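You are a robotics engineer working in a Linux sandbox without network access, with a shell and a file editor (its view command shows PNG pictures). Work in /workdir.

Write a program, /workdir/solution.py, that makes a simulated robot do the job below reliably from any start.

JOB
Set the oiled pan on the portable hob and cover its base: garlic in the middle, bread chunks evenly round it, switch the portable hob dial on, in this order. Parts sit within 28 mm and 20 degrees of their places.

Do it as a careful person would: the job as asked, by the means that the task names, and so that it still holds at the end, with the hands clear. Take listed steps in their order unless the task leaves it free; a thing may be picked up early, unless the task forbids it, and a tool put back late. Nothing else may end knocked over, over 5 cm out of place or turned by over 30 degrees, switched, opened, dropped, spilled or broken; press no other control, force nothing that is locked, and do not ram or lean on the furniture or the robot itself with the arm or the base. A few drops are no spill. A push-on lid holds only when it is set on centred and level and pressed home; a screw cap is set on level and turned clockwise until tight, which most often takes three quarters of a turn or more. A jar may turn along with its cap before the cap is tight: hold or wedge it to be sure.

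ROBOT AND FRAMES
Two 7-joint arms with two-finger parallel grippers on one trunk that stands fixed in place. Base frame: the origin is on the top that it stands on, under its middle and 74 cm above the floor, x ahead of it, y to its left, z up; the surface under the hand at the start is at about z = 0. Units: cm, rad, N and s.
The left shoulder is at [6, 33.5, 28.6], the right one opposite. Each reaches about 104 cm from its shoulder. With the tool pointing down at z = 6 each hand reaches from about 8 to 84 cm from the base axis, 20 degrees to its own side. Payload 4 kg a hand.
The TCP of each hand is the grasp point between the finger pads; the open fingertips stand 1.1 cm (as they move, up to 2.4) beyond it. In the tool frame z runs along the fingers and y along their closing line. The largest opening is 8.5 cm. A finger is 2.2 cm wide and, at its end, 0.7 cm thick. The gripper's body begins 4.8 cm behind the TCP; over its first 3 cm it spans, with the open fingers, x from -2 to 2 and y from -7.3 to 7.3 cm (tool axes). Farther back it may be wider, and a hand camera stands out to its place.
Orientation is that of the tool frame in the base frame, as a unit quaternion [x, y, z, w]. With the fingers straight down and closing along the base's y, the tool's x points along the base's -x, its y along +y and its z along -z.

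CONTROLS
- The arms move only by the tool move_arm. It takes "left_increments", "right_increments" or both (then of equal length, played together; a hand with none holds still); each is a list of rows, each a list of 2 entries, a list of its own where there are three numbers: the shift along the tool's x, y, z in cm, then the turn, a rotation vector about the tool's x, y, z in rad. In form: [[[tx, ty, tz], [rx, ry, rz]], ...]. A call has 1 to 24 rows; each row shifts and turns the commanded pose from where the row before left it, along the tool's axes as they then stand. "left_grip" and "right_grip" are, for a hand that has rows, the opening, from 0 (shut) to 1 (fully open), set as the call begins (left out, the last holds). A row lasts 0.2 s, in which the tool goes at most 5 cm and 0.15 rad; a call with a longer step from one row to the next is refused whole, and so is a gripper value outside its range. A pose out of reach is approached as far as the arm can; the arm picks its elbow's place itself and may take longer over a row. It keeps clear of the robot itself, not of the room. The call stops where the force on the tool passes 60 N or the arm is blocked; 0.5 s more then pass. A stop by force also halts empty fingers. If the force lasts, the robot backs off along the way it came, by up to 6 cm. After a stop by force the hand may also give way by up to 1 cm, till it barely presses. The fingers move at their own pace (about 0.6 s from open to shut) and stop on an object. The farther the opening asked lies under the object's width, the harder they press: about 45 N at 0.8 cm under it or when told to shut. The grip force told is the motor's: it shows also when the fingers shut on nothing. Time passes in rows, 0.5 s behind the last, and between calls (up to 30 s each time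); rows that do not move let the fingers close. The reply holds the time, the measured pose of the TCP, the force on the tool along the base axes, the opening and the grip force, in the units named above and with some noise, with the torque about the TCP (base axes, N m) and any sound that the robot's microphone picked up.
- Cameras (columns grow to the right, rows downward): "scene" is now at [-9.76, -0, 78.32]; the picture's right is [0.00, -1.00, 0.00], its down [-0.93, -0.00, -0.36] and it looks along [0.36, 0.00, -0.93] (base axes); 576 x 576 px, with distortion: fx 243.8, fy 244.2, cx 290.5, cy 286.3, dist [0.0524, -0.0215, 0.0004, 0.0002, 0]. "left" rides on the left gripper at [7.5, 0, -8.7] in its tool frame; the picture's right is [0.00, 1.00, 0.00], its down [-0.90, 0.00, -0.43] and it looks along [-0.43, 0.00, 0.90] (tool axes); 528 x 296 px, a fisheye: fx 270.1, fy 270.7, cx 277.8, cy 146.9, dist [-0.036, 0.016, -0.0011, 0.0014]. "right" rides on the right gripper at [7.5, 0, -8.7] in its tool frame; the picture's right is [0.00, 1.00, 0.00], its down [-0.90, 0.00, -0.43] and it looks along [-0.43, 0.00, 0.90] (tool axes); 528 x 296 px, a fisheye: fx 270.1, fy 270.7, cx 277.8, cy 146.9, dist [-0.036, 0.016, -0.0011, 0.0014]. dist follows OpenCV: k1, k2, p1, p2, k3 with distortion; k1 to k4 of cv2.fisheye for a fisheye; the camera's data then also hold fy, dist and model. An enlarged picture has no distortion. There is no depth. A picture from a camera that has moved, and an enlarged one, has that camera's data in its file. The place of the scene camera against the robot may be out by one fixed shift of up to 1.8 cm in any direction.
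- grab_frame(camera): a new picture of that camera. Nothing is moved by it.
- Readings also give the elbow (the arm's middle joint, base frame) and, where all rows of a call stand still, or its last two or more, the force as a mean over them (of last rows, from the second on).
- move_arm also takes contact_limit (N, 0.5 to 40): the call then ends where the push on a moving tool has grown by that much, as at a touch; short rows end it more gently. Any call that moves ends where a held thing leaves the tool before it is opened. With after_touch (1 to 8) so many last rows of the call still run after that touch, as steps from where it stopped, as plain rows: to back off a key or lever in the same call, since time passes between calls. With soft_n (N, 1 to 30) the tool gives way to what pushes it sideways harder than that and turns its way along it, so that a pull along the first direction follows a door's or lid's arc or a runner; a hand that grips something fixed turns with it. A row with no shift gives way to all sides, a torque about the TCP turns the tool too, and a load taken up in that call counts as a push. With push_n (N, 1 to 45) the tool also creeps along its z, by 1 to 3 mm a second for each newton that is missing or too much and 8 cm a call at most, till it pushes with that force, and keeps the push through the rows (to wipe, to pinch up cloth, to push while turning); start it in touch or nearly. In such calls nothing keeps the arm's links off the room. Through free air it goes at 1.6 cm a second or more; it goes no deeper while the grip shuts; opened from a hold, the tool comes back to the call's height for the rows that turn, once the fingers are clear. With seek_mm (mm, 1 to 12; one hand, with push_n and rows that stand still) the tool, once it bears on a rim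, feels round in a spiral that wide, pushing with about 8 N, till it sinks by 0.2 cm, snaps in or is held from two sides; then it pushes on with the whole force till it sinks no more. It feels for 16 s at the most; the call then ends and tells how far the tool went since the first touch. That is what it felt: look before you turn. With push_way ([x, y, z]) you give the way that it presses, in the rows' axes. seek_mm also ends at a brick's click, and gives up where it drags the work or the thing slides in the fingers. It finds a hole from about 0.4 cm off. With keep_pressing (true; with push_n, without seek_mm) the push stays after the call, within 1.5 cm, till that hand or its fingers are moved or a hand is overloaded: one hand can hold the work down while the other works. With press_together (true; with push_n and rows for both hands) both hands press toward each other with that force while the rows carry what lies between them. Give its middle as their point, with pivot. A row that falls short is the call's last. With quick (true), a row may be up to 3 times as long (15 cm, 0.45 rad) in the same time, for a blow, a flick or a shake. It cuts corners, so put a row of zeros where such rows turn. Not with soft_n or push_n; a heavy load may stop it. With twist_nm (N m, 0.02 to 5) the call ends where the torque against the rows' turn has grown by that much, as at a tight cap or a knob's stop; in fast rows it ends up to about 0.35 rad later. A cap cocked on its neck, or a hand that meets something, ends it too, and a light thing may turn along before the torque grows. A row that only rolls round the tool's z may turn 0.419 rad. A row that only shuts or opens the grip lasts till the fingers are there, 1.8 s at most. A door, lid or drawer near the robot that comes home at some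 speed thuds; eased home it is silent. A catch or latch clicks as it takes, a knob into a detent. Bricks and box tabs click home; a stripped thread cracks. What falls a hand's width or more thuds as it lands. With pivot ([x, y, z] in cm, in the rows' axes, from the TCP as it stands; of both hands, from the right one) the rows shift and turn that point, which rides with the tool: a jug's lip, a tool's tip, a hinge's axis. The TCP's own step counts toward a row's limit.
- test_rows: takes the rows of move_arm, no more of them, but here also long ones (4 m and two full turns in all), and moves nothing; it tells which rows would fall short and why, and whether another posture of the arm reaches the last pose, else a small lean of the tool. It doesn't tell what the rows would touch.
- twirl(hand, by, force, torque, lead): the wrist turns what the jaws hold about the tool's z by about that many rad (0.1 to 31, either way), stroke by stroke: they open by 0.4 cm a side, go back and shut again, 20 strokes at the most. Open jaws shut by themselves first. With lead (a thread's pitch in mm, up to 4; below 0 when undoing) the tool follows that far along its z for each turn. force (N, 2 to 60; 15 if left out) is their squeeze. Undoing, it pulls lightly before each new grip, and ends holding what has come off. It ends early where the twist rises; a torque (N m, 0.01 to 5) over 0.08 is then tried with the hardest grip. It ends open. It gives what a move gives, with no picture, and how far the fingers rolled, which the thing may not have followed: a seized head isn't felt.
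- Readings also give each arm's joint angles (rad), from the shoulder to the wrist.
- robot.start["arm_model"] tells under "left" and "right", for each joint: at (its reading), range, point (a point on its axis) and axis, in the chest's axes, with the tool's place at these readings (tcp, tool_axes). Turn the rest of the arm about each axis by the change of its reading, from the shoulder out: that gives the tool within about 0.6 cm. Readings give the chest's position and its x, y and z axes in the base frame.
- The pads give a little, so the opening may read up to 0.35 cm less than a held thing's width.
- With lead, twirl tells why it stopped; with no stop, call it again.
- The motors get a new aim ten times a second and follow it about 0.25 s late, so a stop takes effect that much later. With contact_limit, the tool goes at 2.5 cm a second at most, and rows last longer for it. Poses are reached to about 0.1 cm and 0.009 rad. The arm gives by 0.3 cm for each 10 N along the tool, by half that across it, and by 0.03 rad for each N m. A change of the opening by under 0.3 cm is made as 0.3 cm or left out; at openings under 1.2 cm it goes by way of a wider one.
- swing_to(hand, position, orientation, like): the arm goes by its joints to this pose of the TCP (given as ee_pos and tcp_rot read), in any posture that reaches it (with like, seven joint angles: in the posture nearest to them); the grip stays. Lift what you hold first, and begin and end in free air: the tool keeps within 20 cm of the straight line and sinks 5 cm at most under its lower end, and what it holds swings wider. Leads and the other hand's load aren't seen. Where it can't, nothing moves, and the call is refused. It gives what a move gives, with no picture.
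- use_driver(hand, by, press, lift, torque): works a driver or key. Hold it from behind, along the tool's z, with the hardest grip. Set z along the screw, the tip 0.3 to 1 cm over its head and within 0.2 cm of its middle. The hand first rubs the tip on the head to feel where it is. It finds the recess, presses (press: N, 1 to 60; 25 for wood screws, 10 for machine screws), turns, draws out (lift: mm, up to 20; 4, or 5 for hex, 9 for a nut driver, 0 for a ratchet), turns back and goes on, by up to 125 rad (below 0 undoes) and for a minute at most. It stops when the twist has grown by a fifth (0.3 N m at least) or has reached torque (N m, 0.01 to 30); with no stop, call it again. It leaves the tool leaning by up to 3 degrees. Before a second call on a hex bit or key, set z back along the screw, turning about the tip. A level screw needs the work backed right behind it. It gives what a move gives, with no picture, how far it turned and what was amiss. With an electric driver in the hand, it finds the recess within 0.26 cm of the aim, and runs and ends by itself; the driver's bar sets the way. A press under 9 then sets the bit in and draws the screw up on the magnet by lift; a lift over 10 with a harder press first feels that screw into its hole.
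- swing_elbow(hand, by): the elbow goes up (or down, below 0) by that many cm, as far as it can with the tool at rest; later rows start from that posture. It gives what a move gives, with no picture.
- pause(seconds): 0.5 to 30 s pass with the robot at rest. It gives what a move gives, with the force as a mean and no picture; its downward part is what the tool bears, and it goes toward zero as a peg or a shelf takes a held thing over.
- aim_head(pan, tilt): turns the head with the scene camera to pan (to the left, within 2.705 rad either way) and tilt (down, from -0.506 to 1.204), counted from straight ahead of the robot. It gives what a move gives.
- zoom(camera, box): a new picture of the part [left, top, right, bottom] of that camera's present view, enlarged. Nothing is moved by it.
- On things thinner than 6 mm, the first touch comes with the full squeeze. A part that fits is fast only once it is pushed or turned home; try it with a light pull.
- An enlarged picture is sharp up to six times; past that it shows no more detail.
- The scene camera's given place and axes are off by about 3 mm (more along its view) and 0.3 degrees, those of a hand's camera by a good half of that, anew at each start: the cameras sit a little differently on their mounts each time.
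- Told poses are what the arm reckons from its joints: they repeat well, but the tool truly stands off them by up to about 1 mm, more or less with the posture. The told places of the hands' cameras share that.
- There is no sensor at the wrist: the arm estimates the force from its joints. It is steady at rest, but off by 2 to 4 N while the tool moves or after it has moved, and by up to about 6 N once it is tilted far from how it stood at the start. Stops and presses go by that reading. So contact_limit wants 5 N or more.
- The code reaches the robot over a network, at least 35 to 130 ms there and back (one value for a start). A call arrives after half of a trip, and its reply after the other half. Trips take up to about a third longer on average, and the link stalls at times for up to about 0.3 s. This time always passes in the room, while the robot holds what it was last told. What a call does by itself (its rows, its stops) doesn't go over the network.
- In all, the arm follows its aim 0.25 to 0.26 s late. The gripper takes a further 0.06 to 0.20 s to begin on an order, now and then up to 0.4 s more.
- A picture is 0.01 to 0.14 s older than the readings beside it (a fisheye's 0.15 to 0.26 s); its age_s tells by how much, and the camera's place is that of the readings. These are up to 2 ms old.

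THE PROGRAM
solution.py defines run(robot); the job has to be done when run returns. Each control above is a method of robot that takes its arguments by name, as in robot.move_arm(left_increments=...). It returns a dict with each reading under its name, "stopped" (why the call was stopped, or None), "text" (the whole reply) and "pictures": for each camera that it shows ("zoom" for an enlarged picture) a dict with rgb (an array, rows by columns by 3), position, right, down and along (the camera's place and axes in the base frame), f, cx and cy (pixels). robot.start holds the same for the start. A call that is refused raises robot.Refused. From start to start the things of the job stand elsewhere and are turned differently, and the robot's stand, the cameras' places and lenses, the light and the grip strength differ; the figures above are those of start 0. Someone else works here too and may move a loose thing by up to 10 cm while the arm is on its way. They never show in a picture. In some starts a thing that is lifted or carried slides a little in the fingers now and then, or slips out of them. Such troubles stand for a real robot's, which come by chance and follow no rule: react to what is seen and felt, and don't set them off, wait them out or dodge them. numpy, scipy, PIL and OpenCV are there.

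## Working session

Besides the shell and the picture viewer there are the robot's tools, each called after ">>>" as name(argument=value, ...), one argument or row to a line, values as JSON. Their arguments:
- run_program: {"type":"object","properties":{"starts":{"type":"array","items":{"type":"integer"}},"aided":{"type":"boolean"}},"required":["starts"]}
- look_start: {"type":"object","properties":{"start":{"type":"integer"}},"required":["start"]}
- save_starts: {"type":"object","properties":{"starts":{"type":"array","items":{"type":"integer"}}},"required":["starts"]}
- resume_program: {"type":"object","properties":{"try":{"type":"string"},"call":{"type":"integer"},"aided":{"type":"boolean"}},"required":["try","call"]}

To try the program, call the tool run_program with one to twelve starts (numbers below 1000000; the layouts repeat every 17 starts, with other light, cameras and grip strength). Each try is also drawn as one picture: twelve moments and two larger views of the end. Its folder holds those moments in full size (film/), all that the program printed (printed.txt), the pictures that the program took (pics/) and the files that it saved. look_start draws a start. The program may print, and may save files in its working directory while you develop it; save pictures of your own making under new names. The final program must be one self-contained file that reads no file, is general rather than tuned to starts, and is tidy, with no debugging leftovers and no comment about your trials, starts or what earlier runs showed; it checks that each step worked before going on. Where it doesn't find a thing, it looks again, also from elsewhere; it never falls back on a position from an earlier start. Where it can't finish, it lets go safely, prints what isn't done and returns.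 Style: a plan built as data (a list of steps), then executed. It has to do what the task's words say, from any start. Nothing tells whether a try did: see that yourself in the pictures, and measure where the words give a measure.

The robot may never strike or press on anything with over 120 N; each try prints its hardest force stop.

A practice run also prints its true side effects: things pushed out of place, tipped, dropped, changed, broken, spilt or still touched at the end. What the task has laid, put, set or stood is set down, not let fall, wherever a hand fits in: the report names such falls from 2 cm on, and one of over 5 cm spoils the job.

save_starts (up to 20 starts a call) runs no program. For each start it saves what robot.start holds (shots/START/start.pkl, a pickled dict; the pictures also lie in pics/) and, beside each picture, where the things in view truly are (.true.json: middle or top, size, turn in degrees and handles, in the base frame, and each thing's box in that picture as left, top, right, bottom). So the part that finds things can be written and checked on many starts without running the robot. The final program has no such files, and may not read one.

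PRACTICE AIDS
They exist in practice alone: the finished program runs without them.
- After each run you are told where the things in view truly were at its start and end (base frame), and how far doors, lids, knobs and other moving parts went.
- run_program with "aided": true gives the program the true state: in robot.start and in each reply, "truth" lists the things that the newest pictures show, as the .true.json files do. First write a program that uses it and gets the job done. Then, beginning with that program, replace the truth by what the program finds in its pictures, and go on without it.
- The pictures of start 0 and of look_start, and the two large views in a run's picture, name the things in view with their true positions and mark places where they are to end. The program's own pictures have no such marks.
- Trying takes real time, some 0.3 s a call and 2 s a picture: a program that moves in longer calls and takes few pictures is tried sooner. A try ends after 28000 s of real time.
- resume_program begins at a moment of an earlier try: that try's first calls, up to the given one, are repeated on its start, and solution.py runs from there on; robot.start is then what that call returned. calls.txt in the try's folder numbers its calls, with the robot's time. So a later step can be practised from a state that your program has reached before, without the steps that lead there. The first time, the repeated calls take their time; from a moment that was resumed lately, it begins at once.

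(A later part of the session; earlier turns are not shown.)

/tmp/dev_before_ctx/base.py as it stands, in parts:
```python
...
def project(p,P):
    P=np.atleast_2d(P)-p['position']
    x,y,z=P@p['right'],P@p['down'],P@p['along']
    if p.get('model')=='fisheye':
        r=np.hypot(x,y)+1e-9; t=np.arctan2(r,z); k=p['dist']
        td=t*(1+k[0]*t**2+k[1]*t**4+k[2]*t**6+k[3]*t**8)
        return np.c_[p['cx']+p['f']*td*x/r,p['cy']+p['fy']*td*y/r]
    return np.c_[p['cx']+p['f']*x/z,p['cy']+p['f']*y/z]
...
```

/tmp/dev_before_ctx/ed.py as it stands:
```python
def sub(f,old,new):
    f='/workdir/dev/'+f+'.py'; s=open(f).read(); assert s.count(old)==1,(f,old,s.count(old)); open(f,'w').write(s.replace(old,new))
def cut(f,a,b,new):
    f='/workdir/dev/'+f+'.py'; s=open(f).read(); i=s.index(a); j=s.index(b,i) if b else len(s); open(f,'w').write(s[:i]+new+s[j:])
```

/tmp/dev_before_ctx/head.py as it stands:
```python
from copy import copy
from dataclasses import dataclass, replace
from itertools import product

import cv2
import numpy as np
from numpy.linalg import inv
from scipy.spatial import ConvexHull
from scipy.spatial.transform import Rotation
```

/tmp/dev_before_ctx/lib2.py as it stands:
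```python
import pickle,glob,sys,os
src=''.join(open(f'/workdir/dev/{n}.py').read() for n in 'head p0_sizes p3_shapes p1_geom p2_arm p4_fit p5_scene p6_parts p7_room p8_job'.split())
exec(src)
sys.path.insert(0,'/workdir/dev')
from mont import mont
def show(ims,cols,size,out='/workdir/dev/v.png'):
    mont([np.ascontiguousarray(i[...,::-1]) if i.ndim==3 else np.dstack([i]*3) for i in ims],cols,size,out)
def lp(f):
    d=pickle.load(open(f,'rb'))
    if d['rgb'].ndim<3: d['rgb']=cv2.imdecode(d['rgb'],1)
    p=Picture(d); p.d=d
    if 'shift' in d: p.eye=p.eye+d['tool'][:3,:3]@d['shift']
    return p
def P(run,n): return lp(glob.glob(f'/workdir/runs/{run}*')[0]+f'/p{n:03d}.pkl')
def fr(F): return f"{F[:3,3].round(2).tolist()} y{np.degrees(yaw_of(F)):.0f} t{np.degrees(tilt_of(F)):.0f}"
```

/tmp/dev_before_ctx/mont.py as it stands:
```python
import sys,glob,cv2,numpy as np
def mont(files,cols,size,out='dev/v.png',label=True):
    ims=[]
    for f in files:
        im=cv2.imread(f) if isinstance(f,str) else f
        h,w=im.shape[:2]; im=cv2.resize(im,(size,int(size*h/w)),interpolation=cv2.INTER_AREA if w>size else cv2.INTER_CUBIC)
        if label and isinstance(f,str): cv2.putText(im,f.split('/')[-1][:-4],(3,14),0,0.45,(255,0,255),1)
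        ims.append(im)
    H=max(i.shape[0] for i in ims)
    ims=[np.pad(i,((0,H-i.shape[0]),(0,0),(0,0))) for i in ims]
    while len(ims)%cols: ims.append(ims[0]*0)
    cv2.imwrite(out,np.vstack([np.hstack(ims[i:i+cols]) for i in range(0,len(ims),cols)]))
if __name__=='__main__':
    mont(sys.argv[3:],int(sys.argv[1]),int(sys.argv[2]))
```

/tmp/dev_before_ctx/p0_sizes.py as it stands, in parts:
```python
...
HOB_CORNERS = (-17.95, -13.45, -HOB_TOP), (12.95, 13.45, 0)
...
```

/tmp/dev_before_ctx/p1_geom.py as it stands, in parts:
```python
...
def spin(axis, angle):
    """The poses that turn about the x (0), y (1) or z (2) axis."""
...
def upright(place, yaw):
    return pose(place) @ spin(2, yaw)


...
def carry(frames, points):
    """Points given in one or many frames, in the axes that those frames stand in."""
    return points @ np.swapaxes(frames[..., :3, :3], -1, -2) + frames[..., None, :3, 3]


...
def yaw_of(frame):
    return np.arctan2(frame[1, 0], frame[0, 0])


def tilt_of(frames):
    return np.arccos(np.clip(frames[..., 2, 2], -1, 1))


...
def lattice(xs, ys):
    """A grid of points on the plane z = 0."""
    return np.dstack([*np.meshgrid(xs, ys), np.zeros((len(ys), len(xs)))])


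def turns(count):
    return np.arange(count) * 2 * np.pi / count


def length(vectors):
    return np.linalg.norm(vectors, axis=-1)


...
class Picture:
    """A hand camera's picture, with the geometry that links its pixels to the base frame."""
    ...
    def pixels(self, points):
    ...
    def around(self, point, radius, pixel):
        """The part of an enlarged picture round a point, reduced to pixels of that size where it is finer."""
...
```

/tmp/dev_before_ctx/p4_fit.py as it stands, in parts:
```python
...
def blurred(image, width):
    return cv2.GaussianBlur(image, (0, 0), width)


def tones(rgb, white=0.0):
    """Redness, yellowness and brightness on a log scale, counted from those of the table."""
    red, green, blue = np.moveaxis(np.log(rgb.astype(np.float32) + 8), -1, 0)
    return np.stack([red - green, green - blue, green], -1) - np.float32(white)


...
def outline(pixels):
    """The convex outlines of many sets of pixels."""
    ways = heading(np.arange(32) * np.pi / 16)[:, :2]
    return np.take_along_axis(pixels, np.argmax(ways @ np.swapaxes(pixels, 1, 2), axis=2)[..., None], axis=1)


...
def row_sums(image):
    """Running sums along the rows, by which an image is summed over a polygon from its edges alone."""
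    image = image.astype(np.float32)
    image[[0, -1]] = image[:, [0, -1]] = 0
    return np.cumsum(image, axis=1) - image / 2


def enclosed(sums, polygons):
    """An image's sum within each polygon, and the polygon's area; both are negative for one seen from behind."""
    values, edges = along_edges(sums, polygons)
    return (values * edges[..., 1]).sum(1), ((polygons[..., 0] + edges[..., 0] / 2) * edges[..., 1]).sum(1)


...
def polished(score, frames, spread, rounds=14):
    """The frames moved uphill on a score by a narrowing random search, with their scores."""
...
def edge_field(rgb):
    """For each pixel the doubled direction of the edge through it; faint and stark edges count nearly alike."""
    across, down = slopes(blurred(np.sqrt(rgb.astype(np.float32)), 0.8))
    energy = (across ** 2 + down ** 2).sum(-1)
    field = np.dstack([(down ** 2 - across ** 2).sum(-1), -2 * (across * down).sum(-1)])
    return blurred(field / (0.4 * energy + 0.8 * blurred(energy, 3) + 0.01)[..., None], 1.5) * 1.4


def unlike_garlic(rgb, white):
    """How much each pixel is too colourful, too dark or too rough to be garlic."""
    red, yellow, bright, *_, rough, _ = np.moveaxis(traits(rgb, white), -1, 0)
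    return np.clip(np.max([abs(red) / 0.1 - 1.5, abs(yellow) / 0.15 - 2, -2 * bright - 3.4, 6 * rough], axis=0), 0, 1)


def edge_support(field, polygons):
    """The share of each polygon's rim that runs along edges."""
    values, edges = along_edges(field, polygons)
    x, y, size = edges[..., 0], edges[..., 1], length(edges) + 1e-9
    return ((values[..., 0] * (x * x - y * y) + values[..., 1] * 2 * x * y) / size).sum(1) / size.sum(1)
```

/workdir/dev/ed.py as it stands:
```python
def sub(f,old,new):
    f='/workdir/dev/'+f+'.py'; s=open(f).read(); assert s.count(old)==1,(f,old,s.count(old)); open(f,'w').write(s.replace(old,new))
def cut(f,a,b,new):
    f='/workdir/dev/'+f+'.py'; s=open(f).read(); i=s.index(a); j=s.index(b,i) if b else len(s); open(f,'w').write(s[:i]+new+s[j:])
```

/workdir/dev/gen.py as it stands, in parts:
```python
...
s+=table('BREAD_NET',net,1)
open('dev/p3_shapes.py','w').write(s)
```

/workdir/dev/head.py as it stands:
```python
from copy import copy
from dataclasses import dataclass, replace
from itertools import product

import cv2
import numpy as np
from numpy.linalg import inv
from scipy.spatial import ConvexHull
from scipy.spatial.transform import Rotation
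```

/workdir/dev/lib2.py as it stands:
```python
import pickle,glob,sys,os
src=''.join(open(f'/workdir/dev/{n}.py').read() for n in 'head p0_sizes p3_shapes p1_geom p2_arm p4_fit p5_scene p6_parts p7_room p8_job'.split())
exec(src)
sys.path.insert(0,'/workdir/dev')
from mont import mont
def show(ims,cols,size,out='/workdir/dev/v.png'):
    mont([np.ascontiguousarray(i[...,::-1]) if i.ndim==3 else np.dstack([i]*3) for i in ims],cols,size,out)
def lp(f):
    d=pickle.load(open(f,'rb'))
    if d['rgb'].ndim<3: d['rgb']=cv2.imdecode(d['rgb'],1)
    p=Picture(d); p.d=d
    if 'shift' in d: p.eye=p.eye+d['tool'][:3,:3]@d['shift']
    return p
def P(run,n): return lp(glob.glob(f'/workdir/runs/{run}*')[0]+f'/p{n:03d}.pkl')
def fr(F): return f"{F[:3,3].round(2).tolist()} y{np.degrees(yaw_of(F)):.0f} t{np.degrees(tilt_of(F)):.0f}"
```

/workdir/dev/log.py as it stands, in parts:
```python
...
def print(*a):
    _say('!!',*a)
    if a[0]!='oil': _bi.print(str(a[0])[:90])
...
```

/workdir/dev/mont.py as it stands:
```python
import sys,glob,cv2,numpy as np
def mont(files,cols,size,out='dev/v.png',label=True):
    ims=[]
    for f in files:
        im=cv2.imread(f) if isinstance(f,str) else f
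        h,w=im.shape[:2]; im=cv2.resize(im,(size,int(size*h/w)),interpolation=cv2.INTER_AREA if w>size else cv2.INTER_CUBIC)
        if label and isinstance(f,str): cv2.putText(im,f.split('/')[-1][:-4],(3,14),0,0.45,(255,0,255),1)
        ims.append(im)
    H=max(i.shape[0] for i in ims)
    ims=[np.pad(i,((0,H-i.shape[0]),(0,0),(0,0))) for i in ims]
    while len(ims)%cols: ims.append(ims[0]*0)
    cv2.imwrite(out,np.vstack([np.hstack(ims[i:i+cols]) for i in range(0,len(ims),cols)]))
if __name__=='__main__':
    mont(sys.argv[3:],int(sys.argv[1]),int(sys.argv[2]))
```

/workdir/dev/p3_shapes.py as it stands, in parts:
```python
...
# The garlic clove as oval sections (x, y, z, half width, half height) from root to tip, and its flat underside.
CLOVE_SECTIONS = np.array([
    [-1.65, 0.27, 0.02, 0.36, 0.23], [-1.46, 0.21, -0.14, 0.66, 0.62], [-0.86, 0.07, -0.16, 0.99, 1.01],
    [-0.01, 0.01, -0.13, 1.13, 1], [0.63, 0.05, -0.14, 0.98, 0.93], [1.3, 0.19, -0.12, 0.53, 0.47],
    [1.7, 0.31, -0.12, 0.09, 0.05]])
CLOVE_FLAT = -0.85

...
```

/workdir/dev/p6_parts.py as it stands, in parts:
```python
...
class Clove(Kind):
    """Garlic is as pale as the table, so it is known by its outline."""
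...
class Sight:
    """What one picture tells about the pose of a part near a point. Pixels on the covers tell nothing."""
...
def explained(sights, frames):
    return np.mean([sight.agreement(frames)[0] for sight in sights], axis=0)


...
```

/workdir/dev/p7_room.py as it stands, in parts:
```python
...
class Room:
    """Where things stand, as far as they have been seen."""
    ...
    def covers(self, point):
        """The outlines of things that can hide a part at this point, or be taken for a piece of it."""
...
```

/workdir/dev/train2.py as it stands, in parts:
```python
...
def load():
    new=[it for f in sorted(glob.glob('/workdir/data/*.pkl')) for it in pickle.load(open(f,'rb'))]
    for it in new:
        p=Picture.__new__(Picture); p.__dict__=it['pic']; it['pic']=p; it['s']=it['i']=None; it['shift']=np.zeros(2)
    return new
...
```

View /workdir/dev/v.png

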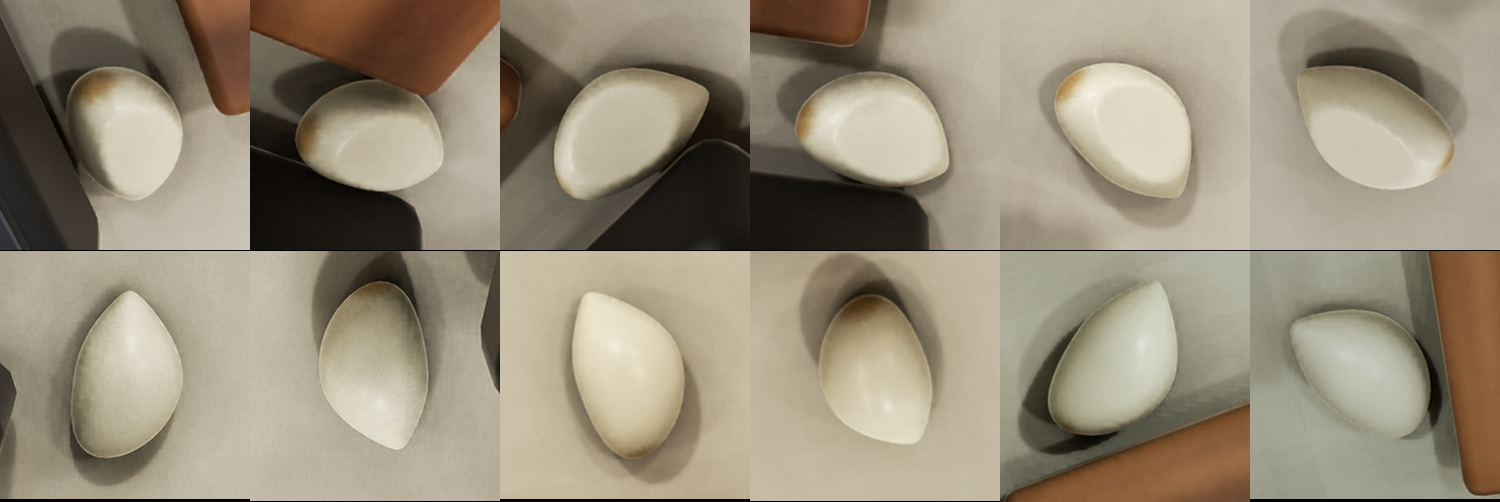

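```bash
cd /workdir; cat dev/lib.py | head -30; cat dev/m8.py | cut -c1-220; python - <<'E'
import pickle
d=pickle.load(open('/workdir/runs/025_start3/p046.pkl','rb'))
print([t for t in d['truth'] if t['name']=='garlic clove'])
E
```

```text
import pickle,glob,sys,os
exec(open('/workdir/dev/head.py').read()); exec(open('/workdir/dev/p1_geom.py').read())
sys.path.insert(0,'/workdir/dev')
from mont import mont
RUN={int(d.split('start')[1]):d for d in glob.glob('/workdir/runs/01[12]_start*')}
def pic(f):
    o=pickle.load(open(f,'rb'))
    return Picture(list(o['pictures'].values())[0] if 'pictures' in o else o)
def truth(s): return pickle.load(open(RUN[s]+'/truth.pkl','rb'))
def show(ims,cols,size,out='/workdir/dev/v.png'):
    mont([np.ascontiguousarray(i[...,::-1]) if i.ndim==3 else np.dstack([i]*3) for i in ims],cols,size,out)
def logs(rgb):
    L=np.log(rgb.astype(np.float32)+8); return np.dstack([L[...,0]-L[...,1],L[...,1]-L[...,2],L[...,1]])
_W={}
def white(s,side='right'):
    if (s,side) not in _W:
        g=np.stack(np.meshgrid(np.arange(12,48,.5),np.arange(-45,45,.5),[0.]),-1)[:,:,0]; v=[]
        for f in glob.glob(RUN[s]+f'/s_{side}*.pkl'):
            p=pic(f); x=logs(p.sample(p.rgb,g)).reshape(-1,3); v.append(x[x[:,2]>np.percentile(x[:,2],75)])
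        _W[s,side]=np.median(np.vstack(v),0)
    return _W[s,side]
def tpose(t): return upright(t['centre'],np.radians(t['yaw']))
def zooms(name,ok=lambda t:True):
    for s in range(17):
        T=truth(s)
        for i,t in enumerate(T):
            fs=sorted(glob.glob(RUN[s]+f'/z_{i}_*.pkl'))
            if t['name']==name and fs and ok(t): yield s,i,t,fs
def hob_of(s): return np.array([t for t in truth(s) if t['name']=='portable hob dial'][0]['centre'])*[1,1,0]+[15,6.5,0]
exec(open('dev/train.py').read())
M,BREAD_NET,items=pickle.load(open('dev/state3.pkl','rb'))
sh={s:np.mean([it['shift'] for it in items if it['s']==s],0) for s in range(17)}
def clove(T):
    a=np.arange(12)*np.pi/6
    P=np.array([[x,y+w*np.cos(t),z+h*np.sin(t)] for x,y,z,w,h in T for t in a]); P[:,2]=np.maximum(P[:,2],-.85); return P
T=np.array([[-1.75,.25,-.1,.2,.2],[-1.45,.2,-.1,.62,.55],[-.9,.1,-.1,.95,.85],[-.1,0,-.1,1.1,.95],[.7,.05,-.1,.92,.8],[1.3,.2,-.1,.52,.45],[1.75,.3,-.1,.03,.03]])
def gprep(it):
    p=it['p']=scaled(it['pic'],it['O'][:3,3]); hide=hob_mask(p,it['s'])
    it['field']=edge_field(p.rgb)*~hide[...,None]; it['un']=unlike_garlic(p.rgb,it['white'])*~hide; it['sums']=row_sums(it['un'])
def gval(it,P,shift):
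    o=outline(it['p'].pixels(P)+np.reshape(shift,(-1,1,2))/.05); v,a=enclosed(it['sums'],o); return edge_support(it['field'],o)-v/a
def gdraw(it,P):
    o=outline(it['p'].pixels(carry(it['O'],P))[None]+it['shift']/.05)[0]; im=it['p'].rgb.copy()
    e=np.dstack([it['un']*255,length(it['field'])*200,length(it['field'])*200]).clip(0,255).astype(np.uint8)
    cut=lambda x:cv2.getRectSubPix(x,(100,100),tuple(map(float,o.mean(0))))
    for q in o: im[int(q[1]+.5),int(q[0]+.5)]=(255,0,255)
    return cut(im),cut(e)
if __name__=='__main__':
    G=[dict(pic=pic(f),s=s,i=i,O=tpose(t),shift=sh[s],white=white(s)) for s,i,t,fs in zooms('garlic clove',lambda t:t['tilt']<3) for f in fs]
    for it in G: gprep(it)
    g=np.stack(np.meshgrid(*[np.arange(-.2,.21,.02)]*2),-1).reshape(-1,2)
    for rnd in range(4):
        for it in G: v=gval(it,carry(it['O'],clove(T))[None],g+sh[it['s']]); it['shift']=g[v.argmax()]+sh[it['s']]; it['q']=v.max()
        print(np.percentile([it['q'] for it in G],[0,10,50,90]).round(2),np.std([it['shift']-sh[it['s']] for it in G],0))
        m=0
        for k in range(20):
            d=np.eye(T.size).reshape(-1,*T.shape)*.03; P=np.array([clove(x) for x in np.concatenate([T+d,T-d])])
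            v=np.mean([gval(it,carry(it['O'],P),it['shift']) for it in G],0); m=.6*m+(v[:T.size]-v[T.size:]).reshape(T.shape)/.06; T=T+np.clip(m*.05,-.015,.015)
            T[:,4]=np.minimum(T[:,4],.87-T[:,2])
    print(T.round(2).tolist()); pickle.dump(T,open('dev/clove.pkl','wb'))
    D=[gdraw(it,clove(T)) for it in sorted(G,key=lambda i:i['q'])[:9]+G[::5][:9]]
    show([d[0] for d in D[:9]]+[d[1] for d in D[:9]]+[d[0] for d in D[9:]]+[d[1] for d in D[9:]],9,150)
[{'name': 'garlic clove', 'centre': [15.5, -1.4, 0.8], 'size': [3.5, 2.2, 1.7], 'yaw': 143.0, 'tilt': 151, 'foot_top_z': [-0.9, 2.4]}]
```

```bash
cd /workdir; cat > dev/g3.py <<'E'
exec(open('dev/lib2.py').read())
def gviews():
    out=[]
    for d in sorted(glob.glob('runs/01[58]_start*')+glob.glob('runs/025_start*')):
        for f in sorted(glob.glob(d+'/p*.pkl')):
            x=pickle.load(open(f,'rb'))
            if not x.get('truth') or x.get('held') or x['who'][-2]!='look_closely' or 'white' not in x or x['white'] is None: continue
            t=[t for t in x['truth'] if t['name']=='garlic clove']
            if not t: continue
            t=t[0]; x2=dict(x,rgb=np.zeros((528,528,3))); p=Picture(x2)
            if length(p.pixels(np.array(t['centre']))-264)<110 and length(p.eye-t['centre'])<30: out.append((f,t))
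    return out
if __name__=='__main__':
    V=gviews(); pickle.dump(V,open('data/gviews.pkl','wb'))
    for f,t in V: print(f[5:],t['centre'],t['yaw'],t['tilt'],end=' | ')
E
python dev/g3.py
```

```text
015_start1/p020.pkl [44.0, -13.5, 2.5] -6.0 0 | 015_start1/p021.pkl [44.0, -13.5, 2.5] -6.0 0 | 015_start1/p022.pkl [44.0, -13.5, 2.5] -6.0 0 | 015_start1/p024.pkl [39.3, 9.1, 6.6] -88.0 0 | 018_start0/p021.pkl [43.6, -16.4, 0.9] -55.0 0 | 018_start0/p022.pkl [43.6, -16.4, 0.9] -55.0 0 | 018_start0/p023.pkl [43.6, -16.4, 0.9] -55.0 0 | 018_start0/p025.pkl [34.7, 3.6, 6.6] -62.0 0 | 018_start0/p026.pkl [34.7, 3.6, 6.6] -62.0 0 | 018_start0/p027.pkl [34.7, 3.6, 6.6] -62.0 0 | 018_start0/p028.pkl [34.7, 3.6, 6.6] -62.0 0 | 018_start0/p030.pkl [34.8, 3.4, 6.6] -90.0 0 | 018_start10/p021.pkl [28.1, -39.7, 2.5] -85.0 0 | 018_start10/p022.pkl [28.1, -39.7, 2.5] -85.0 0 | 018_start10/p023.pkl [28.1, -39.7, 2.5] -85.0 0 | 018_start10/p025.pkl [39.8, -1.5, 6.6] -87.0 0 | 018_start10/p093.pkl [39.8, -1.5, 6.6] -87.0 0 | 018_start10/p094.pkl [39.8, -1.5, 6.6] -87.0 0 | 018_start10/p096.pkl [39.8, -1.5, 6.6] -87.0 0 | 018_start10/p097.pkl [39.8, -1.5, 6.6] -87.0 0 | 018_start12/p021.pkl [42.7, -21.4, 2.5] 32.0 0 | 018_start12/p022.pkl [42.7, -21.4, 2.5] 32.0 0 | 018_start12/p023.pkl [42.7, -21.4, 2.5] 32.0 0 | 018_start12/p025.pkl [38.9, 13.8, 6.6] -89.0 0 | 018_start15/p021.pkl [28.8, -36.9, 0.9] -81.0 0 | 018_start15/p022.pkl [28.8, -36.9, 0.9] -81.0 0 | 018_start15/p023.pkl [28.8, -36.9, 0.9] -81.0 0 | 018_start15/p025.pkl [39.8, 8.1, 6.6] -90.0 0 | 018_start3/p021.pkl [23.1, -1.2, 0.8] 176.0 151 | 018_start3/p022.pkl [23.1, -1.2, 0.8] 176.0 151 | 018_start3/p023.pkl [23.1, -1.2, 0.8] 176.0 151 | 018_start3/p024.pkl [23.1, -1.2, 0.8] 176.0 151 | 018_start3/p025.pkl [23.1, -1.2, 0.8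] 176.0 151 | 018_start3/p026.pkl [23.1, -1.2, 0.8] 176.0 151 | 018_start3/p027.pkl [23.1, -1.2, 0.8] 176.0 151 | 018_start3/p028.pkl [23.1, -1.2, 0.8] 176.0 151 | 018_start3/p029.pkl [23.1, -1.2, 0.8] 176.0 151 | 018_start3/p030.pkl [23.1, -1.2, 0.8] 176.0 151 | 018_start3/p031.pkl [23.1, -1.2, 0.8] 176.0 151 | 018_start3/p032.pkl [23.1, -1.2, 0.8] 176.0 151 | 018_start3/p033.pkl [23.1, -1.2, 0.8] 176.0 151 | 018_start3/p034.pkl [23.1, -1.2, 0.8] 176.0 151 | 018_start3/p050.pkl [32.7, -1.2, 0.9] 140.0 0 | 018_start3/p051.pkl [32.7, -1.2, 0.9] 140.0 0 | 018_start3/p066.pkl [32.7, -1.2, 0.9] 140.0 0 | 018_start3/p067.pkl [32.7, -1.2, 0.9] 140.0 0 | 018_start3/p068.pkl [32.7, -1.2, 0.9] 140.0 0 | 018_start3/p069.pkl [32.7, -1.2, 0.9] 140.0 0 | 018_start3/p070.pkl [32.7, -1.2, 0.9] 140.0 0 | 018_start3/p085.pkl [32.7, -1.2, 0.9] 140.0 0 | 018_start3/p086.pkl [32.7, -1.2, 0.9] 140.0 0 | 018_start3/p101.pkl [32.7, -1.2, 0.9] 140.0 0 | 018_start3/p102.pkl [32.7, -1.2, 0.9] 140.0 0 | 018_start3/p103.pkl [32.7, -1.2, 0.9] 140.0 0 | 018_start3/p118.pkl [32.7, -1.2, 0.9] 140.0 0 | 018_start3/p119.pkl [32.7, -1.2, 0.9] 140.0 0 | 018_start3/p120.pkl [32.7, -1.2, 0.9] 140.0 0 | 018_start3/p121.pkl [32.7, -1.2, 0.9] 140.0 0 | 018_start3/p122.pkl [32.7, -1.2, 0.9] 140.0 0 | 018_start8/p021.pkl [21.6, -24.3, 0.9] 50.0 0 | 018_start8/p022.pkl [21.6, -24.3, 0.9] 50.0 0 | 018_start8/p023.pkl [21.6, -24.3, 0.9] 50.0 0 | 018_start8/p025.pkl [39.6, -45.0, 0.9] -98.0 0 | 018_start8/p026.pkl [39.6, -45.0, 0.9] -98.0 0 | 018_start8/p027.pkl [39.6, -45.0, 0.9] -98.0 0 | 018_start8/p029.pkl [39.4, 13.8, 6.6] -89.0 0 | 025_start0/p021.pkl [43.6, -16.4, 0.9] -55.0 0 | 025_start0/p022.pkl [43.6, -16.4, 0.9] -55.0 0 | 025_start0/p023.pkl [43.6, -16.4, 0.9] -55.0 0 | 025_start0/p024.pkl [30.4, -22.5, 2.5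] -105.0 0 | 025_start0/p025.pkl [30.4, -22.5, 2.5] -105.0 0 | 025_start0/p026.pkl [30.4, -22.5, 2.5] -105.0 0 | 025_start0/p027.pkl [34.2, 3.5, 6.6] -92.0 0 | 025_start13/p021.pkl [14.2, -5.8, 0.9] -72.0 0 | 025_start13/p022.pkl [14.2, -5.8, 0.9] -72.0 0 | 025_start13/p023.pkl [14.2, -5.8, 0.9] -72.0 0 | 025_start13/p024.pkl [11.5, -12.2, 0.9] -71.0 0 | 025_start13/p025.pkl [11.5, -12.2, 0.9] -71.0 0 | 025_start13/p026.pkl [11.5, -12.2, 0.9] -71.0 0 | 025_start13/p027.pkl [33.7, 8.5, 6.6] -100.0 0 | 025_start15/p021.pkl [28.8, -36.9, 0.9] -81.0 0 | 025_start15/p022.pkl [28.8, -36.9, 0.9] -81.0 0 | 025_start15/p023.pkl [28.8, -36.9, 0.9] -81.0 0 | 025_start15/p024.pkl [39.0, 8.0, 6.6] -89.0 0 | 025_start3/p021.pkl [23.1, -1.2, 0.8] 176.0 151 | 025_start3/p022.pkl [23.1, -1.2, 0.8] 176.0 151 | 025_start3/p023.pkl [23.1, -1.2, 0.8] 176.0 151 | 025_start3/p024.pkl [23.1, -1.2, 0.8] 176.0 151 | 025_start3/p025.pkl [23.1, -1.2, 0.8] 176.0 151 | 025_start3/p041.pkl [22.4, -1.1, 0.8] 160.0 151 | 025_start3/p042.pkl [22.4, -1.1, 0.8] 160.0 151 | 025_start3/p043.pkl [22.4, -1.1, 0.8] 160.0 151 | 025_start3/p044.pkl [22.4, -1.1, 0.8] 160.0 151 | 025_start3/p045.pkl [22.4, -1.1, 0.8] 160.0 151 | 025_start3/p046.pkl [15.5, -1.4, 0.8] 143.0 151 | 025_start3/p047.pkl [15.5, -1.4, 0.8] 143.0 151 | 025_start3/p048.pkl [15.5, -1.4, 0.8] 143.0 151 | 025_start3/p049.pkl [39.1, 14.1, 6.5] 89.0 151 | 
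```

```bash
cd /workdir; rm -f dev/v.png; cat > /tmp/a.py <<'E'
exec(open('dev/lib2.py').read())
K=Clove(); ims=[]
fine=np.array([[x, y + wide * np.cos(turn), z + high * np.sin(turn)] for x, y, z, wide, high in CLOVE_SECTIONS for turn in turns(72)])
facet=fine[fine[:,2]<CLOVE_FLAT]; facet[:,2]=CLOVE_FLAT
for sgn in (1,-1):
  for n in (41,42,43,45,46,47):
    p=P('025_start3',n); t=[t for t in p.d['truth'] if t['name']=='garlic clove'][0]
    q=p.around(np.array(t['centre']),2.6,0.01); F=upright(t['centre'],np.radians(t['yaw']))@spin(0,sgn*np.radians(151))
    im=q.rgb.copy()
    for pts,c in ((K.corners,(255,0,255)),(facet,(0,160,0))):
        cv2.polylines(im,[cv2.convexHull(np.rint(q.pixels(carry(F,pts))).astype(np.int32))],True,c,1)
    ims.append(im)
show(ims,6,250)
E
python /tmp/a.py
```

```text
(no output)
```

View /workdir/dev/v.png

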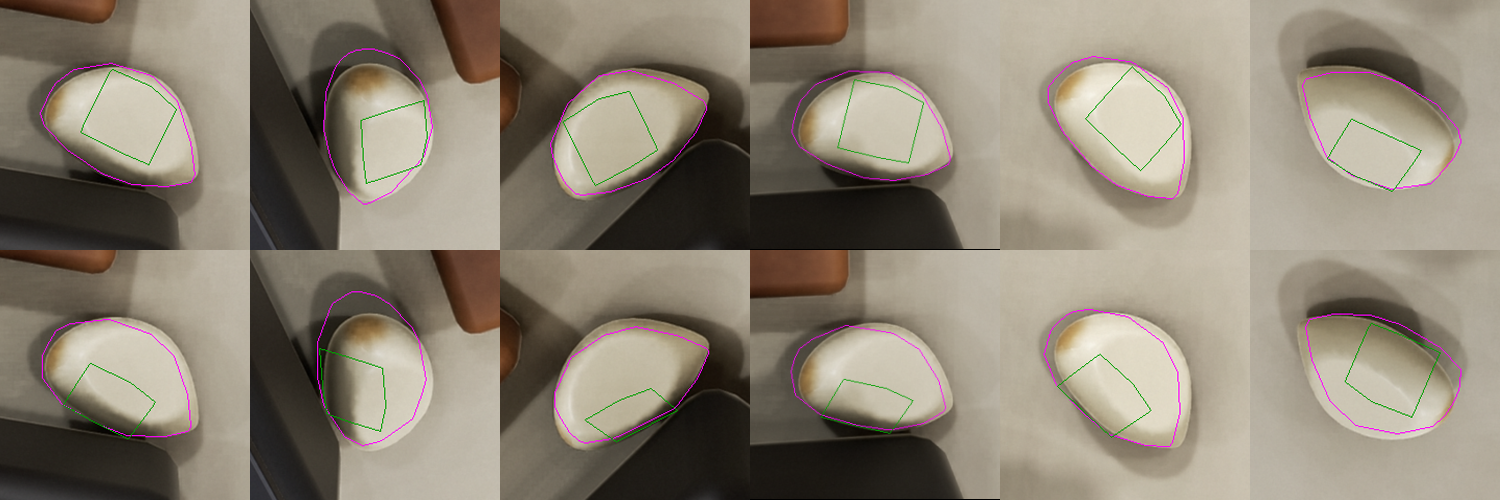

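```bash
cd /workdir; cat > dev/g4.py <<'E'
exec(open('dev/lib2.py').read())
def load():
    G=[]
    for f,t in pickle.load(open('data/gviews.pkl','rb')):
        p=lp(f); c=np.array(t['centre']); q=p.around(c,3.2,0.035); vis=np.ones(q.rgb.shape[:2],np.uint8)
        if c[2]<5:
            (x0,y0,_),(x1,y1,_)=HOB_CORNERS; cover=carry(p.d['hob'],lattice(np.linspace(x0,x1,9),np.linspace(y0,y1,9)).reshape(-1,3))
            sh=cover[(cover-p.eye)@p.axes[2]>3]; cv2.fillConvexPoly(vis,cv2.convexHull(q.pixels(sh).astype(np.int32)),0)
        G.append(dict(f=f,t=t,p=q,field=edge_field(q.rgb)*vis[...,None],shift=np.zeros(2),over=t['tilt']>90,px=length(c-p.eye)/q.focal[0]))
    return G
def clove(T,n=16):
    P=np.array([[x,y+w*np.cos(t),z+h*np.sin(t)] for x,y,z,w,h in T for t in turns(n)]); P[:,2]=np.maximum(P[:,2],-.85); return P
def opose(it,pitch):
    F=upright(it['t']['centre'],np.radians(it['t']['yaw']))
    return F@spin(1,pitch)@spin(0,np.arccos(np.cos(np.radians(151))/np.cos(pitch))) if it['over'] else F
def gval(it,P,shift):
    return edge_support(it['field'],outline(it['p'].pixels(P)+np.reshape(shift,(-1,1,2))/it['px']))
if __name__=='__main__':
    G=load(); xs=[-1.7,-1.55,-1.2,-.7,-.1,.5,1.05,1.45,1.73]
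    T=np.array([[x]+[np.interp(x,CLOVE_SECTIONS[:,0],CLOVE_SECTIONS[:,k]) for k in range(1,5)] for x in xs]); pitch=0.0
    g=np.stack(np.meshgrid(*[np.arange(-.2,.21,.02)]*2),-1).reshape(-1,2); W=np.array([2.5 if it['over'] else 1 for it in G])
    for rnd in range(7):
        ps=pitch+np.linspace(-.12,.12,7)
        pitch=ps[np.argmax([np.mean([gval(it,carry(opose(it,p),clove(T))[None],g[::2]).max() for it in G if it['over']]) for p in ps])]
        for it in G: v=gval(it,carry(opose(it,pitch),clove(T))[None],g)-.3*length(g); it['shift']=g[v.argmax()]; it['q']=v.max()
        print(round(pitch,2),[np.percentile([it['q'] for it in G if it['over']==o],[10,50,90]).round(2).tolist() for o in (0,1)],np.std([it['shift'] for it in G],0).round(2))
        m=0
        for k in range(14):
            d=np.eye(T.size).reshape(-1,*T.shape)*.03; P=np.array([clove(x) for x in np.concatenate([T+d,T-d])])
            v=np.average([gval(it,carry(opose(it,pitch),P),it['shift']) for it in G],0,W); m=.6*m+(v[:T.size]-v[T.size:]).reshape(T.shape)/.06; T=T+np.clip(m*.05,-.012,.012)
            T[:,4]=np.minimum(T[:,4],.86-T[:,2]); T[:,3:]=np.maximum(T[:,3:],.03); T[:,0]=np.clip(T[:,0],-1.76,1.76)
    print(T.round(2).tolist()); pickle.dump((T,pitch),open('dev/clove2.pkl','wb'))
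    ims=[]
    for it in [it for it in G if it['over']][-12::2]+[it for it in G if not it['over']][::12][:6]:
        im=it['p'].rgb.copy(); C=clove(T,48)
        for pts,c in ((C,(255,0,255)),(C[C[:,2]<-.849],(0,160,0)))[:1+it['over']]:
            cv2.polylines(im,[cv2.convexHull(np.rint(it['p'].pixels(carry(opose(it,pitch),pts))+it['shift']/it['px']).astype(np.int32))],True,c,1)
        ims.append(im)
    show(ims,6,250)
E
rm -f dev/v.png; time python dev/g4.py
```

```text
Traceback (most recent call last):
  File "/workdir/dev/g4.py", line 19, in <module>
    G=load(); xs=[-1.7,-1.55,-1.2,-.7,-.1,.5,1.05,1.45,1.73]
  File "/workdir/dev/g4.py", line 8, in load
    sh=cover[(cover-p.eye)@p.axes[2]>3]; cv2.fillConvexPoly(vis,cv2.convexHull(q.pixels(sh).astype(np.int32)),0)
                                         ~~~~~~~~~~~~~~~~~~^^^^^^^^^^^^^^^^^^^^^^^^^^^^^^^^^^^^^^^^^^^^^^^^^^^^^
cv2.error: OpenCV(4.12.0) /io/opencv/modules/imgproc/src/drawing.cpp:2404: error: (-215:Assertion failed) points.checkVector(2, CV_32S) >= 0 in function 'fillConvexPoly'


real	0m0.509s
user	0m0.668s
sys	0m0.044s
```

View /workdir/dev/v.png

```text
The path /workdir/dev/v.png does not exist. Please provide a valid path.
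```

```bash
cd /workdir; sed -i 's/sh=cover\[(cover-p.eye)@p.axes\[2\]>3\]; cv2.fillConvexPoly/sh=cover[(cover-p.eye)@p.axes[2]>3]; len(sh)>2 and 0 is cv2.fillConvexPoly/' dev/g4.py; rm -f dev/v.png; time python -W ignore dev/g4.py; ls dev/v.png
```

```text
0.12 [[0.79, 1.02, 1.21], [0.74, 0.91, 1.03]] [0.09 0.1 ]
0.16 [[0.86, 1.08, 1.27], [0.83, 1.02, 1.12]] [0.09 0.1 ]
0.2 [[0.85, 1.09, 1.27], [0.82, 1.03, 1.13]] [0.09 0.1 ]
0.2 [[0.86, 1.08, 1.28], [0.85, 1.04, 1.14]] [0.09 0.09]
0.2 [[0.86, 1.08, 1.28], [0.85, 1.04, 1.14]] [0.09 0.09]
0.2 [[0.86, 1.09, 1.28], [0.86, 1.04, 1.14]] [0.09 0.09]
0.2 [[0.86, 1.09, 1.29], [0.86, 1.05, 1.14]] [0.09 0.09]
[[-1.65, 0.28, -0.02, 0.31, 0.25], [-1.57, 0.26, -0.19, 0.52, 0.55], [-1.21, 0.17, -0.15, 0.82, 0.83], [-0.73, 0.08, -0.14, 1.02, 1.0], [-0.05, 0.03, -0.14, 1.13, 1.0], [0.48, 0.05, -0.13, 1.04, 0.99], [1.02, 0.13, -0.12, 0.78, 0.7], [1.4, 0.19, -0.15, 0.39, 0.37], [1.73, 0.31, -0.1, 0.14, 0.08]]
dev/v.png
real	0m23.346s
user	0m23.347s
sys	0m0.163s
```

View /workdir/dev/v.png

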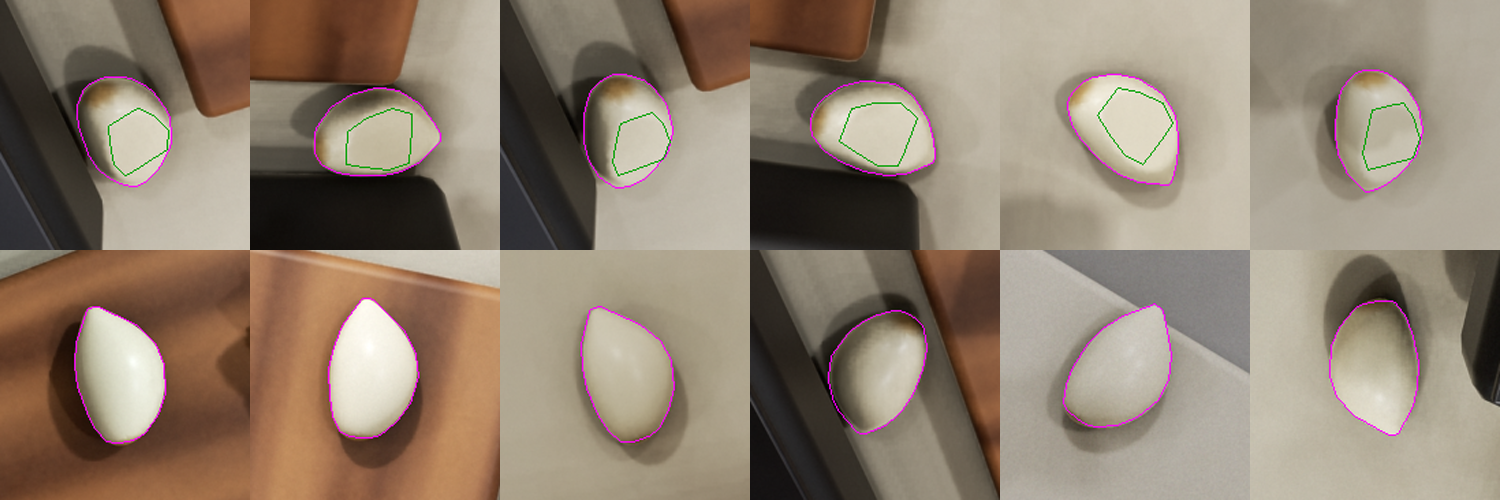

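```bash
cd /workdir; cat > /tmp/a.py <<'E'
exec(open('dev/g4.py').read().split("if __name__")[0])
T,pitch=pickle.load(open('dev/clove2.pkl','rb'))
G=load(); rows=[]
for it in G:
    p=lp(it['f']); w=p.d['white']; q=it['p']; red=blurred(tones(q.rgb,w)[...,0],0.1/it['px']); F=opose(it,pitch)
    at=np.rint(q.pixels(carry(F,np.array([[-1.5,.25,-.15],[-1.3,.2,-.15],[0,0,-.1],[1.1,.15,-.1],[1.3,.2,-.1]])))+it['shift']/it['px']).astype(int)
    facing=-(F[:3,0]@(q.eye-F[:3,3]))/length(q.eye-F[:3,3])
    rows.append([it['over'],facing,*red[at[:,1],at[:,0]]])
R=np.array(rows); np.set_printoptions(precision=2,suppress=True,linewidth=200)
for o in (0,1):
  for lo,hi in ((-1,-.25),(-.25,.1),(.1,.4),(.4,1)):
    m=(R[:,0]==o)&(R[:,1]>lo)&(R[:,1]<=hi)
    if m.any(): print(o,lo,hi,m.sum(),'root-body',np.percentile(R[m,2]-R[m,4],[10,50,90]),np.percentile(R[m,3]-R[m,4],[10,50,90]),'tip-body',np.percentile(R[m,5]-R[m,4],[10,50,90]),np.percentile(R[m,6]-R[m,4],[10,50,90]))
E
python -W ignore /tmp/a.py
```

```text
0 -1 -0.25 15 root-body [0.   0.01 0.04] [0.   0.01 0.03] tip-body [-0.01 -0.    0.01] [-0.01  0.    0.01]
0 -0.25 0.1 27 root-body [-0.    0.05  0.12] [-0.01  0.01  0.05] tip-body [-0.01  0.    0.05] [-0.    0.01  0.06]
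0 0.1 0.4 16 root-body [0.08 0.12 0.16] [0.01 0.05 0.07] tip-body [-0.01 -0.    0.04] [-0.01 -0.    0.05]
0 0.4 1 12 root-body [0.16 0.17 0.28] [0.05 0.06 0.2 ] tip-body [-0.02  0.    0.02] [-0.02  0.01  0.03]
1 -0.25 0.1 7 root-body [-0.01 -0.    0.01] [-0.01 -0.   -0.  ] tip-body [0.01 0.02 0.03] [0.02 0.03 0.04]
1 0.1 0.4 8 root-body [0.08 0.1  0.11] [0.   0.01 0.02] tip-body [-0.    0.01  0.01] [-0.    0.01  0.04]
1 0.4 1 13 root-body [0.13 0.19 0.21] [0.03 0.11 0.19] tip-body [-0.01 -0.    0.  ] [-0.01 -0.    0.  ]
```

```bash
cd /workdir; python - <<'E'
import pickle,numpy as np
exec(open('dev/ed.py').read())
T,p=pickle.load(open('dev/clove2.pkl','rb'))
T[0]=[-1.69,.28,-.05,.25,.22]; T[-1]=[1.74,.31,-.1,.1,.07]; T[-2]=[1.4,.2,-.13,.45,.42]
def num(x): s=f'{x:.2f}'.rstrip('0').rstrip('.'); return '0' if s in('-0','') else s
rows=['['+', '.join(num(x) for x in r)+']' for r in T]
t='CLOVE_SECTIONS = np.array([\n'+',\n'.join('    '+', '.join(rows[i:i+3]) for i in range(0,9,3))+'])\n'
s=open('dev/p3_shapes.py').read(); a=s.index('CLOVE_SECTIONS ='); b=s.index('CLOVE_FLAT =')
open('dev/p3_shapes.py','w').write(s[:a]+t+s[b:]); print(t)
E
cat > dev/g5.py <<'E'
exec(open('dev/lib2.py').read())
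import itertools
K=Clove(); V=pickle.load(open('data/gviews.pkl','rb'))
W=float(sys.argv[1])
def evidence(self,rgb,white,visible):
    red=blurred(tones(rgb,white)[...,0],2)
    return row_sums(visible), row_sums(unlike_garlic(rgb, white) * visible), edge_field(rgb) * visible[..., None], red
def agreement(self, evidence, project, pixel):
    rim = outline(project(self.corners))
    (seen, area), (unlike, _) = (enclosed(sums, rim) for sums in evidence[:2])
    r=cv2.remap(evidence[3],project(np.array([[-1.5,.25,-.15],[0,0,-.1]])).astype(np.float32),None,cv2.INTER_LINEAR)
    return edge_support(evidence[2], rim) - unlike / area+W*np.interp(r[:,0]-r[:,1],[.03,.12,.3,.4],[0,1,1,0]), seen / area
Clove.evidence=evidence; Clove.agreement=agreement
def fit2(kind,sights,near,levels):
    random, count = np.random.default_rng(0), 3000
    fr=upright(near+random.normal(0,.35,(count,3)),random.uniform(-np.pi,np.pi,count)); fr[:,2,3]=kind.stand+random.choice(levels,count)
    sc=lambda b:explained(sights,b)
    t,s=polished(sc,fr[np.argsort(-sc(fr))[:6]],[0.2, 0.2, 0.05, 0, 0, 0.15]); st=t[s.argmax()]; ss=s.max()
    seeds=np.array([st@spin(2,a)@spin(1,p)@spin(0,r) for a in (0,np.pi) for p in (-.2,.2) for r in turns(12)[2:-1]])
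    t,s=polished(sc,seeds,[.12]*3+[.15]*3,5); t,s=polished(sc,t[np.argsort(-s)[:8]],[.1]*3+[.12]*3)
    ok=tilt_of(t)>0.7
    return st,ss,t[ok][s[ok].argmax()] if ok.any() else t[0],s[ok].max() if ok.any() else 0
for key,g in itertools.groupby(V,lambda v:(v[0].split('/')[1],str(v[1]['centre']),v[1]['yaw'])):
    g=list(g); t=g[0][1]
    for sub in ([g[:2],g[2:4],g[:4]] if t['tilt']>9 else [g[:2]]):
        if len(sub)<2: continue
        ps=[lp(f) for f,_ in sub]; c=np.array(t['centre']); room=Room([]); room.hob=ps[0].d['hob']
        S=[Sight(K,p,p.d['white'],c,room.covers(c)) for p in ps]
        st,ss,fe,fs=fit2(K,S,c+.1,[round(c[2]-.87,1)])
        print(key[0],len(sub),t['yaw'],t['tilt'],f"| stand y{np.degrees(yaw_of(st)):.0f} {ss:.2f} | free y{np.degrees(yaw_of(fe)):.0f} t{np.degrees(tilt_of(fe)):.0f} dz{fe[2,3]-c[2]:.1f} ratio {fs/ss:.2f}")
E
(OMP_NUM_THREADS=1 python dev/g5.py 0 > /tmp/g0.txt & OMP_NUM_THREADS=1 python dev/g5.py 0.2 > /tmp/g1.txt; wait); paste /tmp/g0.txt <(cut -d'|' -f2- /tmp/g1.txt)
```

```text
CLOVE_SECTIONS = np.array([
    [-1.69, 0.28, -0.05, 0.25, 0.22], [-1.57, 0.26, -0.19, 0.52, 0.55], [-1.21, 0.17, -0.15, 0.82, 0.83],
    [-0.73, 0.08, -0.14, 1.02, 1], [-0.05, 0.03, -0.14, 1.13, 1], [0.48, 0.05, -0.13, 1.04, 0.99],
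    [1.02, 0.13, -0.12, 0.78, 0.7], [1.4, 0.2, -0.13, 0.45, 0.42], [1.74, 0.31, -0.1, 0.1, 0.07]])

015_start1 2 -6.0 0 | stand y-5 1.29 | free y-4 t48 dz-0.3 ratio 0.94	 stand y-5 1.29 | free y-5 t61 dz-0.3 ratio 0.89
018_start0 2 -55.0 0 | stand y-58 1.02 | free y-55 t41 dz-0.4 ratio 1.01	 stand y-58 1.04 | free y-55 t40 dz-0.4 ratio 1.02
018_start0 2 -62.0 0 | stand y-62 1.30 | free y116 t150 dz-0.4 ratio 0.84	 stand y-62 1.36 | free y116 t150 dz-0.4 ratio 0.81
018_start10 2 -85.0 0 | stand y-85 1.27 | free y-84 t49 dz-0.1 ratio 0.94	 stand y-85 1.30 | free y-82 t46 dz-0.1 ratio 0.96
018_start10 2 -87.0 0 | stand y-86 1.25 | free y-85 t47 dz-0.1 ratio 0.97	 stand y-86 1.36 | free y-85 t41 dz-0.1 ratio 0.98
018_start12 2 32.0 0 | stand y32 1.11 | free y32 t44 dz0.1 ratio 1.01	 stand y32 1.10 | free y32 t45 dz0.1 ratio 1.02
018_start15 2 -81.0 0 | stand y-81 0.94 | free y-80 t45 dz0.3 ratio 1.05	 stand y-81 1.10 | free y-65 t142 dz-0.0 ratio 0.90
018_start3 2 176.0 151 | stand y-23 0.64 | free y168 t117 dz0.2 ratio 1.43	 stand y-24 0.73 | free y174 t114 dz0.2 ratio 1.36
018_start3 2 176.0 151 | stand y-4 0.82 | free y171 t132 dz0.1 ratio 1.35	 stand y-4 0.82 | free y177 t167 dz0.1 ratio 1.37
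018_start3 4 176.0 151 | stand y10 0.69 | free y170 t114 dz0.4 ratio 1.36	 stand y10 0.70 | free y178 t165 dz0.1 ratio 1.44
018_start3 2 140.0 0 | stand y142 0.91 | free y150 t100 dz-0.1 ratio 1.15	 stand y142 1.00 | free y139 t75 dz0.1 ratio 0.96
018_start8 2 50.0 0 | stand y53 1.13 | free y52 t42 dz0.1 ratio 0.98	 stand y53 1.13 | free y52 t42 dz0.1 ratio 0.98
018_start8 2 -98.0 0 | stand y-98 1.02 | free y-96 t40 dz-0.0 ratio 0.99	 stand y-97 1.06 | free y-95 t47 dz-0.1 ratio 0.97
025_start0 2 -55.0 0 | stand y-58 0.96 | free y-57 t41 dz-0.3 ratio 1.05	 stand y-58 0.98 | free y-49 t85 dz-0.6 ratio 1.00
025_start0 2 -105.0 0 | stand y-105 1.22 | free y-103 t49 dz-0.3 ratio 0.93	 stand y-105 1.33 | free y-103 t41 dz-0.3 ratio 0.96
025_start13 2 -72.0 0 | stand y-71 0.97 | free y-67 t58 dz-0.1 ratio 1.03	 stand y-73 1.07 | free y-66 t51 dz-0.2 ratio 0.98
025_start13 2 -71.0 0 | stand y-70 1.15 | free y106 t159 dz-0.2 ratio 0.87	 stand y-70 1.22 | free y-70 t50 dz0.0 ratio 0.95
025_start15 2 -81.0 0 | stand y-81 0.97 | free y-80 t41 dz-0.1 ratio 1.03	 stand y-81 1.13 | free y-65 t144 dz-0.1 ratio 0.86
025_start3 2 176.0 151 | stand y4 0.79 | free y170 t109 dz0.3 ratio 1.32	 stand y4 0.80 | free y175 t137 dz0.2 ratio 1.36
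025_start3 2 176.0 151 | stand y20 0.59 | free y-4 t99 dz0.4 ratio 1.58	 stand y-156 0.65 | free y177 t103 dz0.4 ratio 1.64
025_start3 4 176.0 151 | stand y4 0.58 | free y164 t107 dz0.3 ratio 1.64	 stand y-19 0.67 | free y177 t105 dz0.4 ratio 1.53
025_start3 2 160.0 151 | stand y-16 0.72 | free y156 t102 dz0.3 ratio 1.43	 stand y-16 0.72 | free y164 t148 dz0.2 ratio 1.49
025_start3 2 160.0 151 | stand y-12 0.90 | free y157 t130 dz0.0 ratio 1.26	 stand y-3 0.91 | free y162 t131 dz-0.0 ratio 1.32
025_start3 4 160.0 151 | stand y-10 0.79 | free y152 t107 dz0.3 ratio 1.27	 stand y-7 0.79 | free y162 t159 dz0.0 ratio 1.38
025_start3 2 143.0 151 | stand y-33 0.83 | free y142 t154 dz-0.0 ratio 1.27	 stand y-35 0.84 | free y142 t176 dz0.0 ratio 1.32
025_start3 3 143.0 151 | stand y-36 0.83 | free y142 t153 dz-0.0 ratio 1.24	 stand y-36 0.84 | free y142 t174 dz0.0 ratio 1.35
```

```bash
cd /workdir; python - <<'E'
exec(open('dev/ed.py').read())
f='p6_parts'
print(open('dev/ed.py').read())
E
```

```text
def sub(f,old,new):
    f='/workdir/dev/'+f+'.py'; s=open(f).read(); assert s.count(old)==1,(f,old,s.count(old)); open(f,'w').write(s.replace(old,new))
def cut(f,a,b,new):
    f='/workdir/dev/'+f+'.py'; s=open(f).read(); i=s.index(a); j=s.index(b,i) if b else len(s); open(f,'w').write(s[:i]+new+s[j:])
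```

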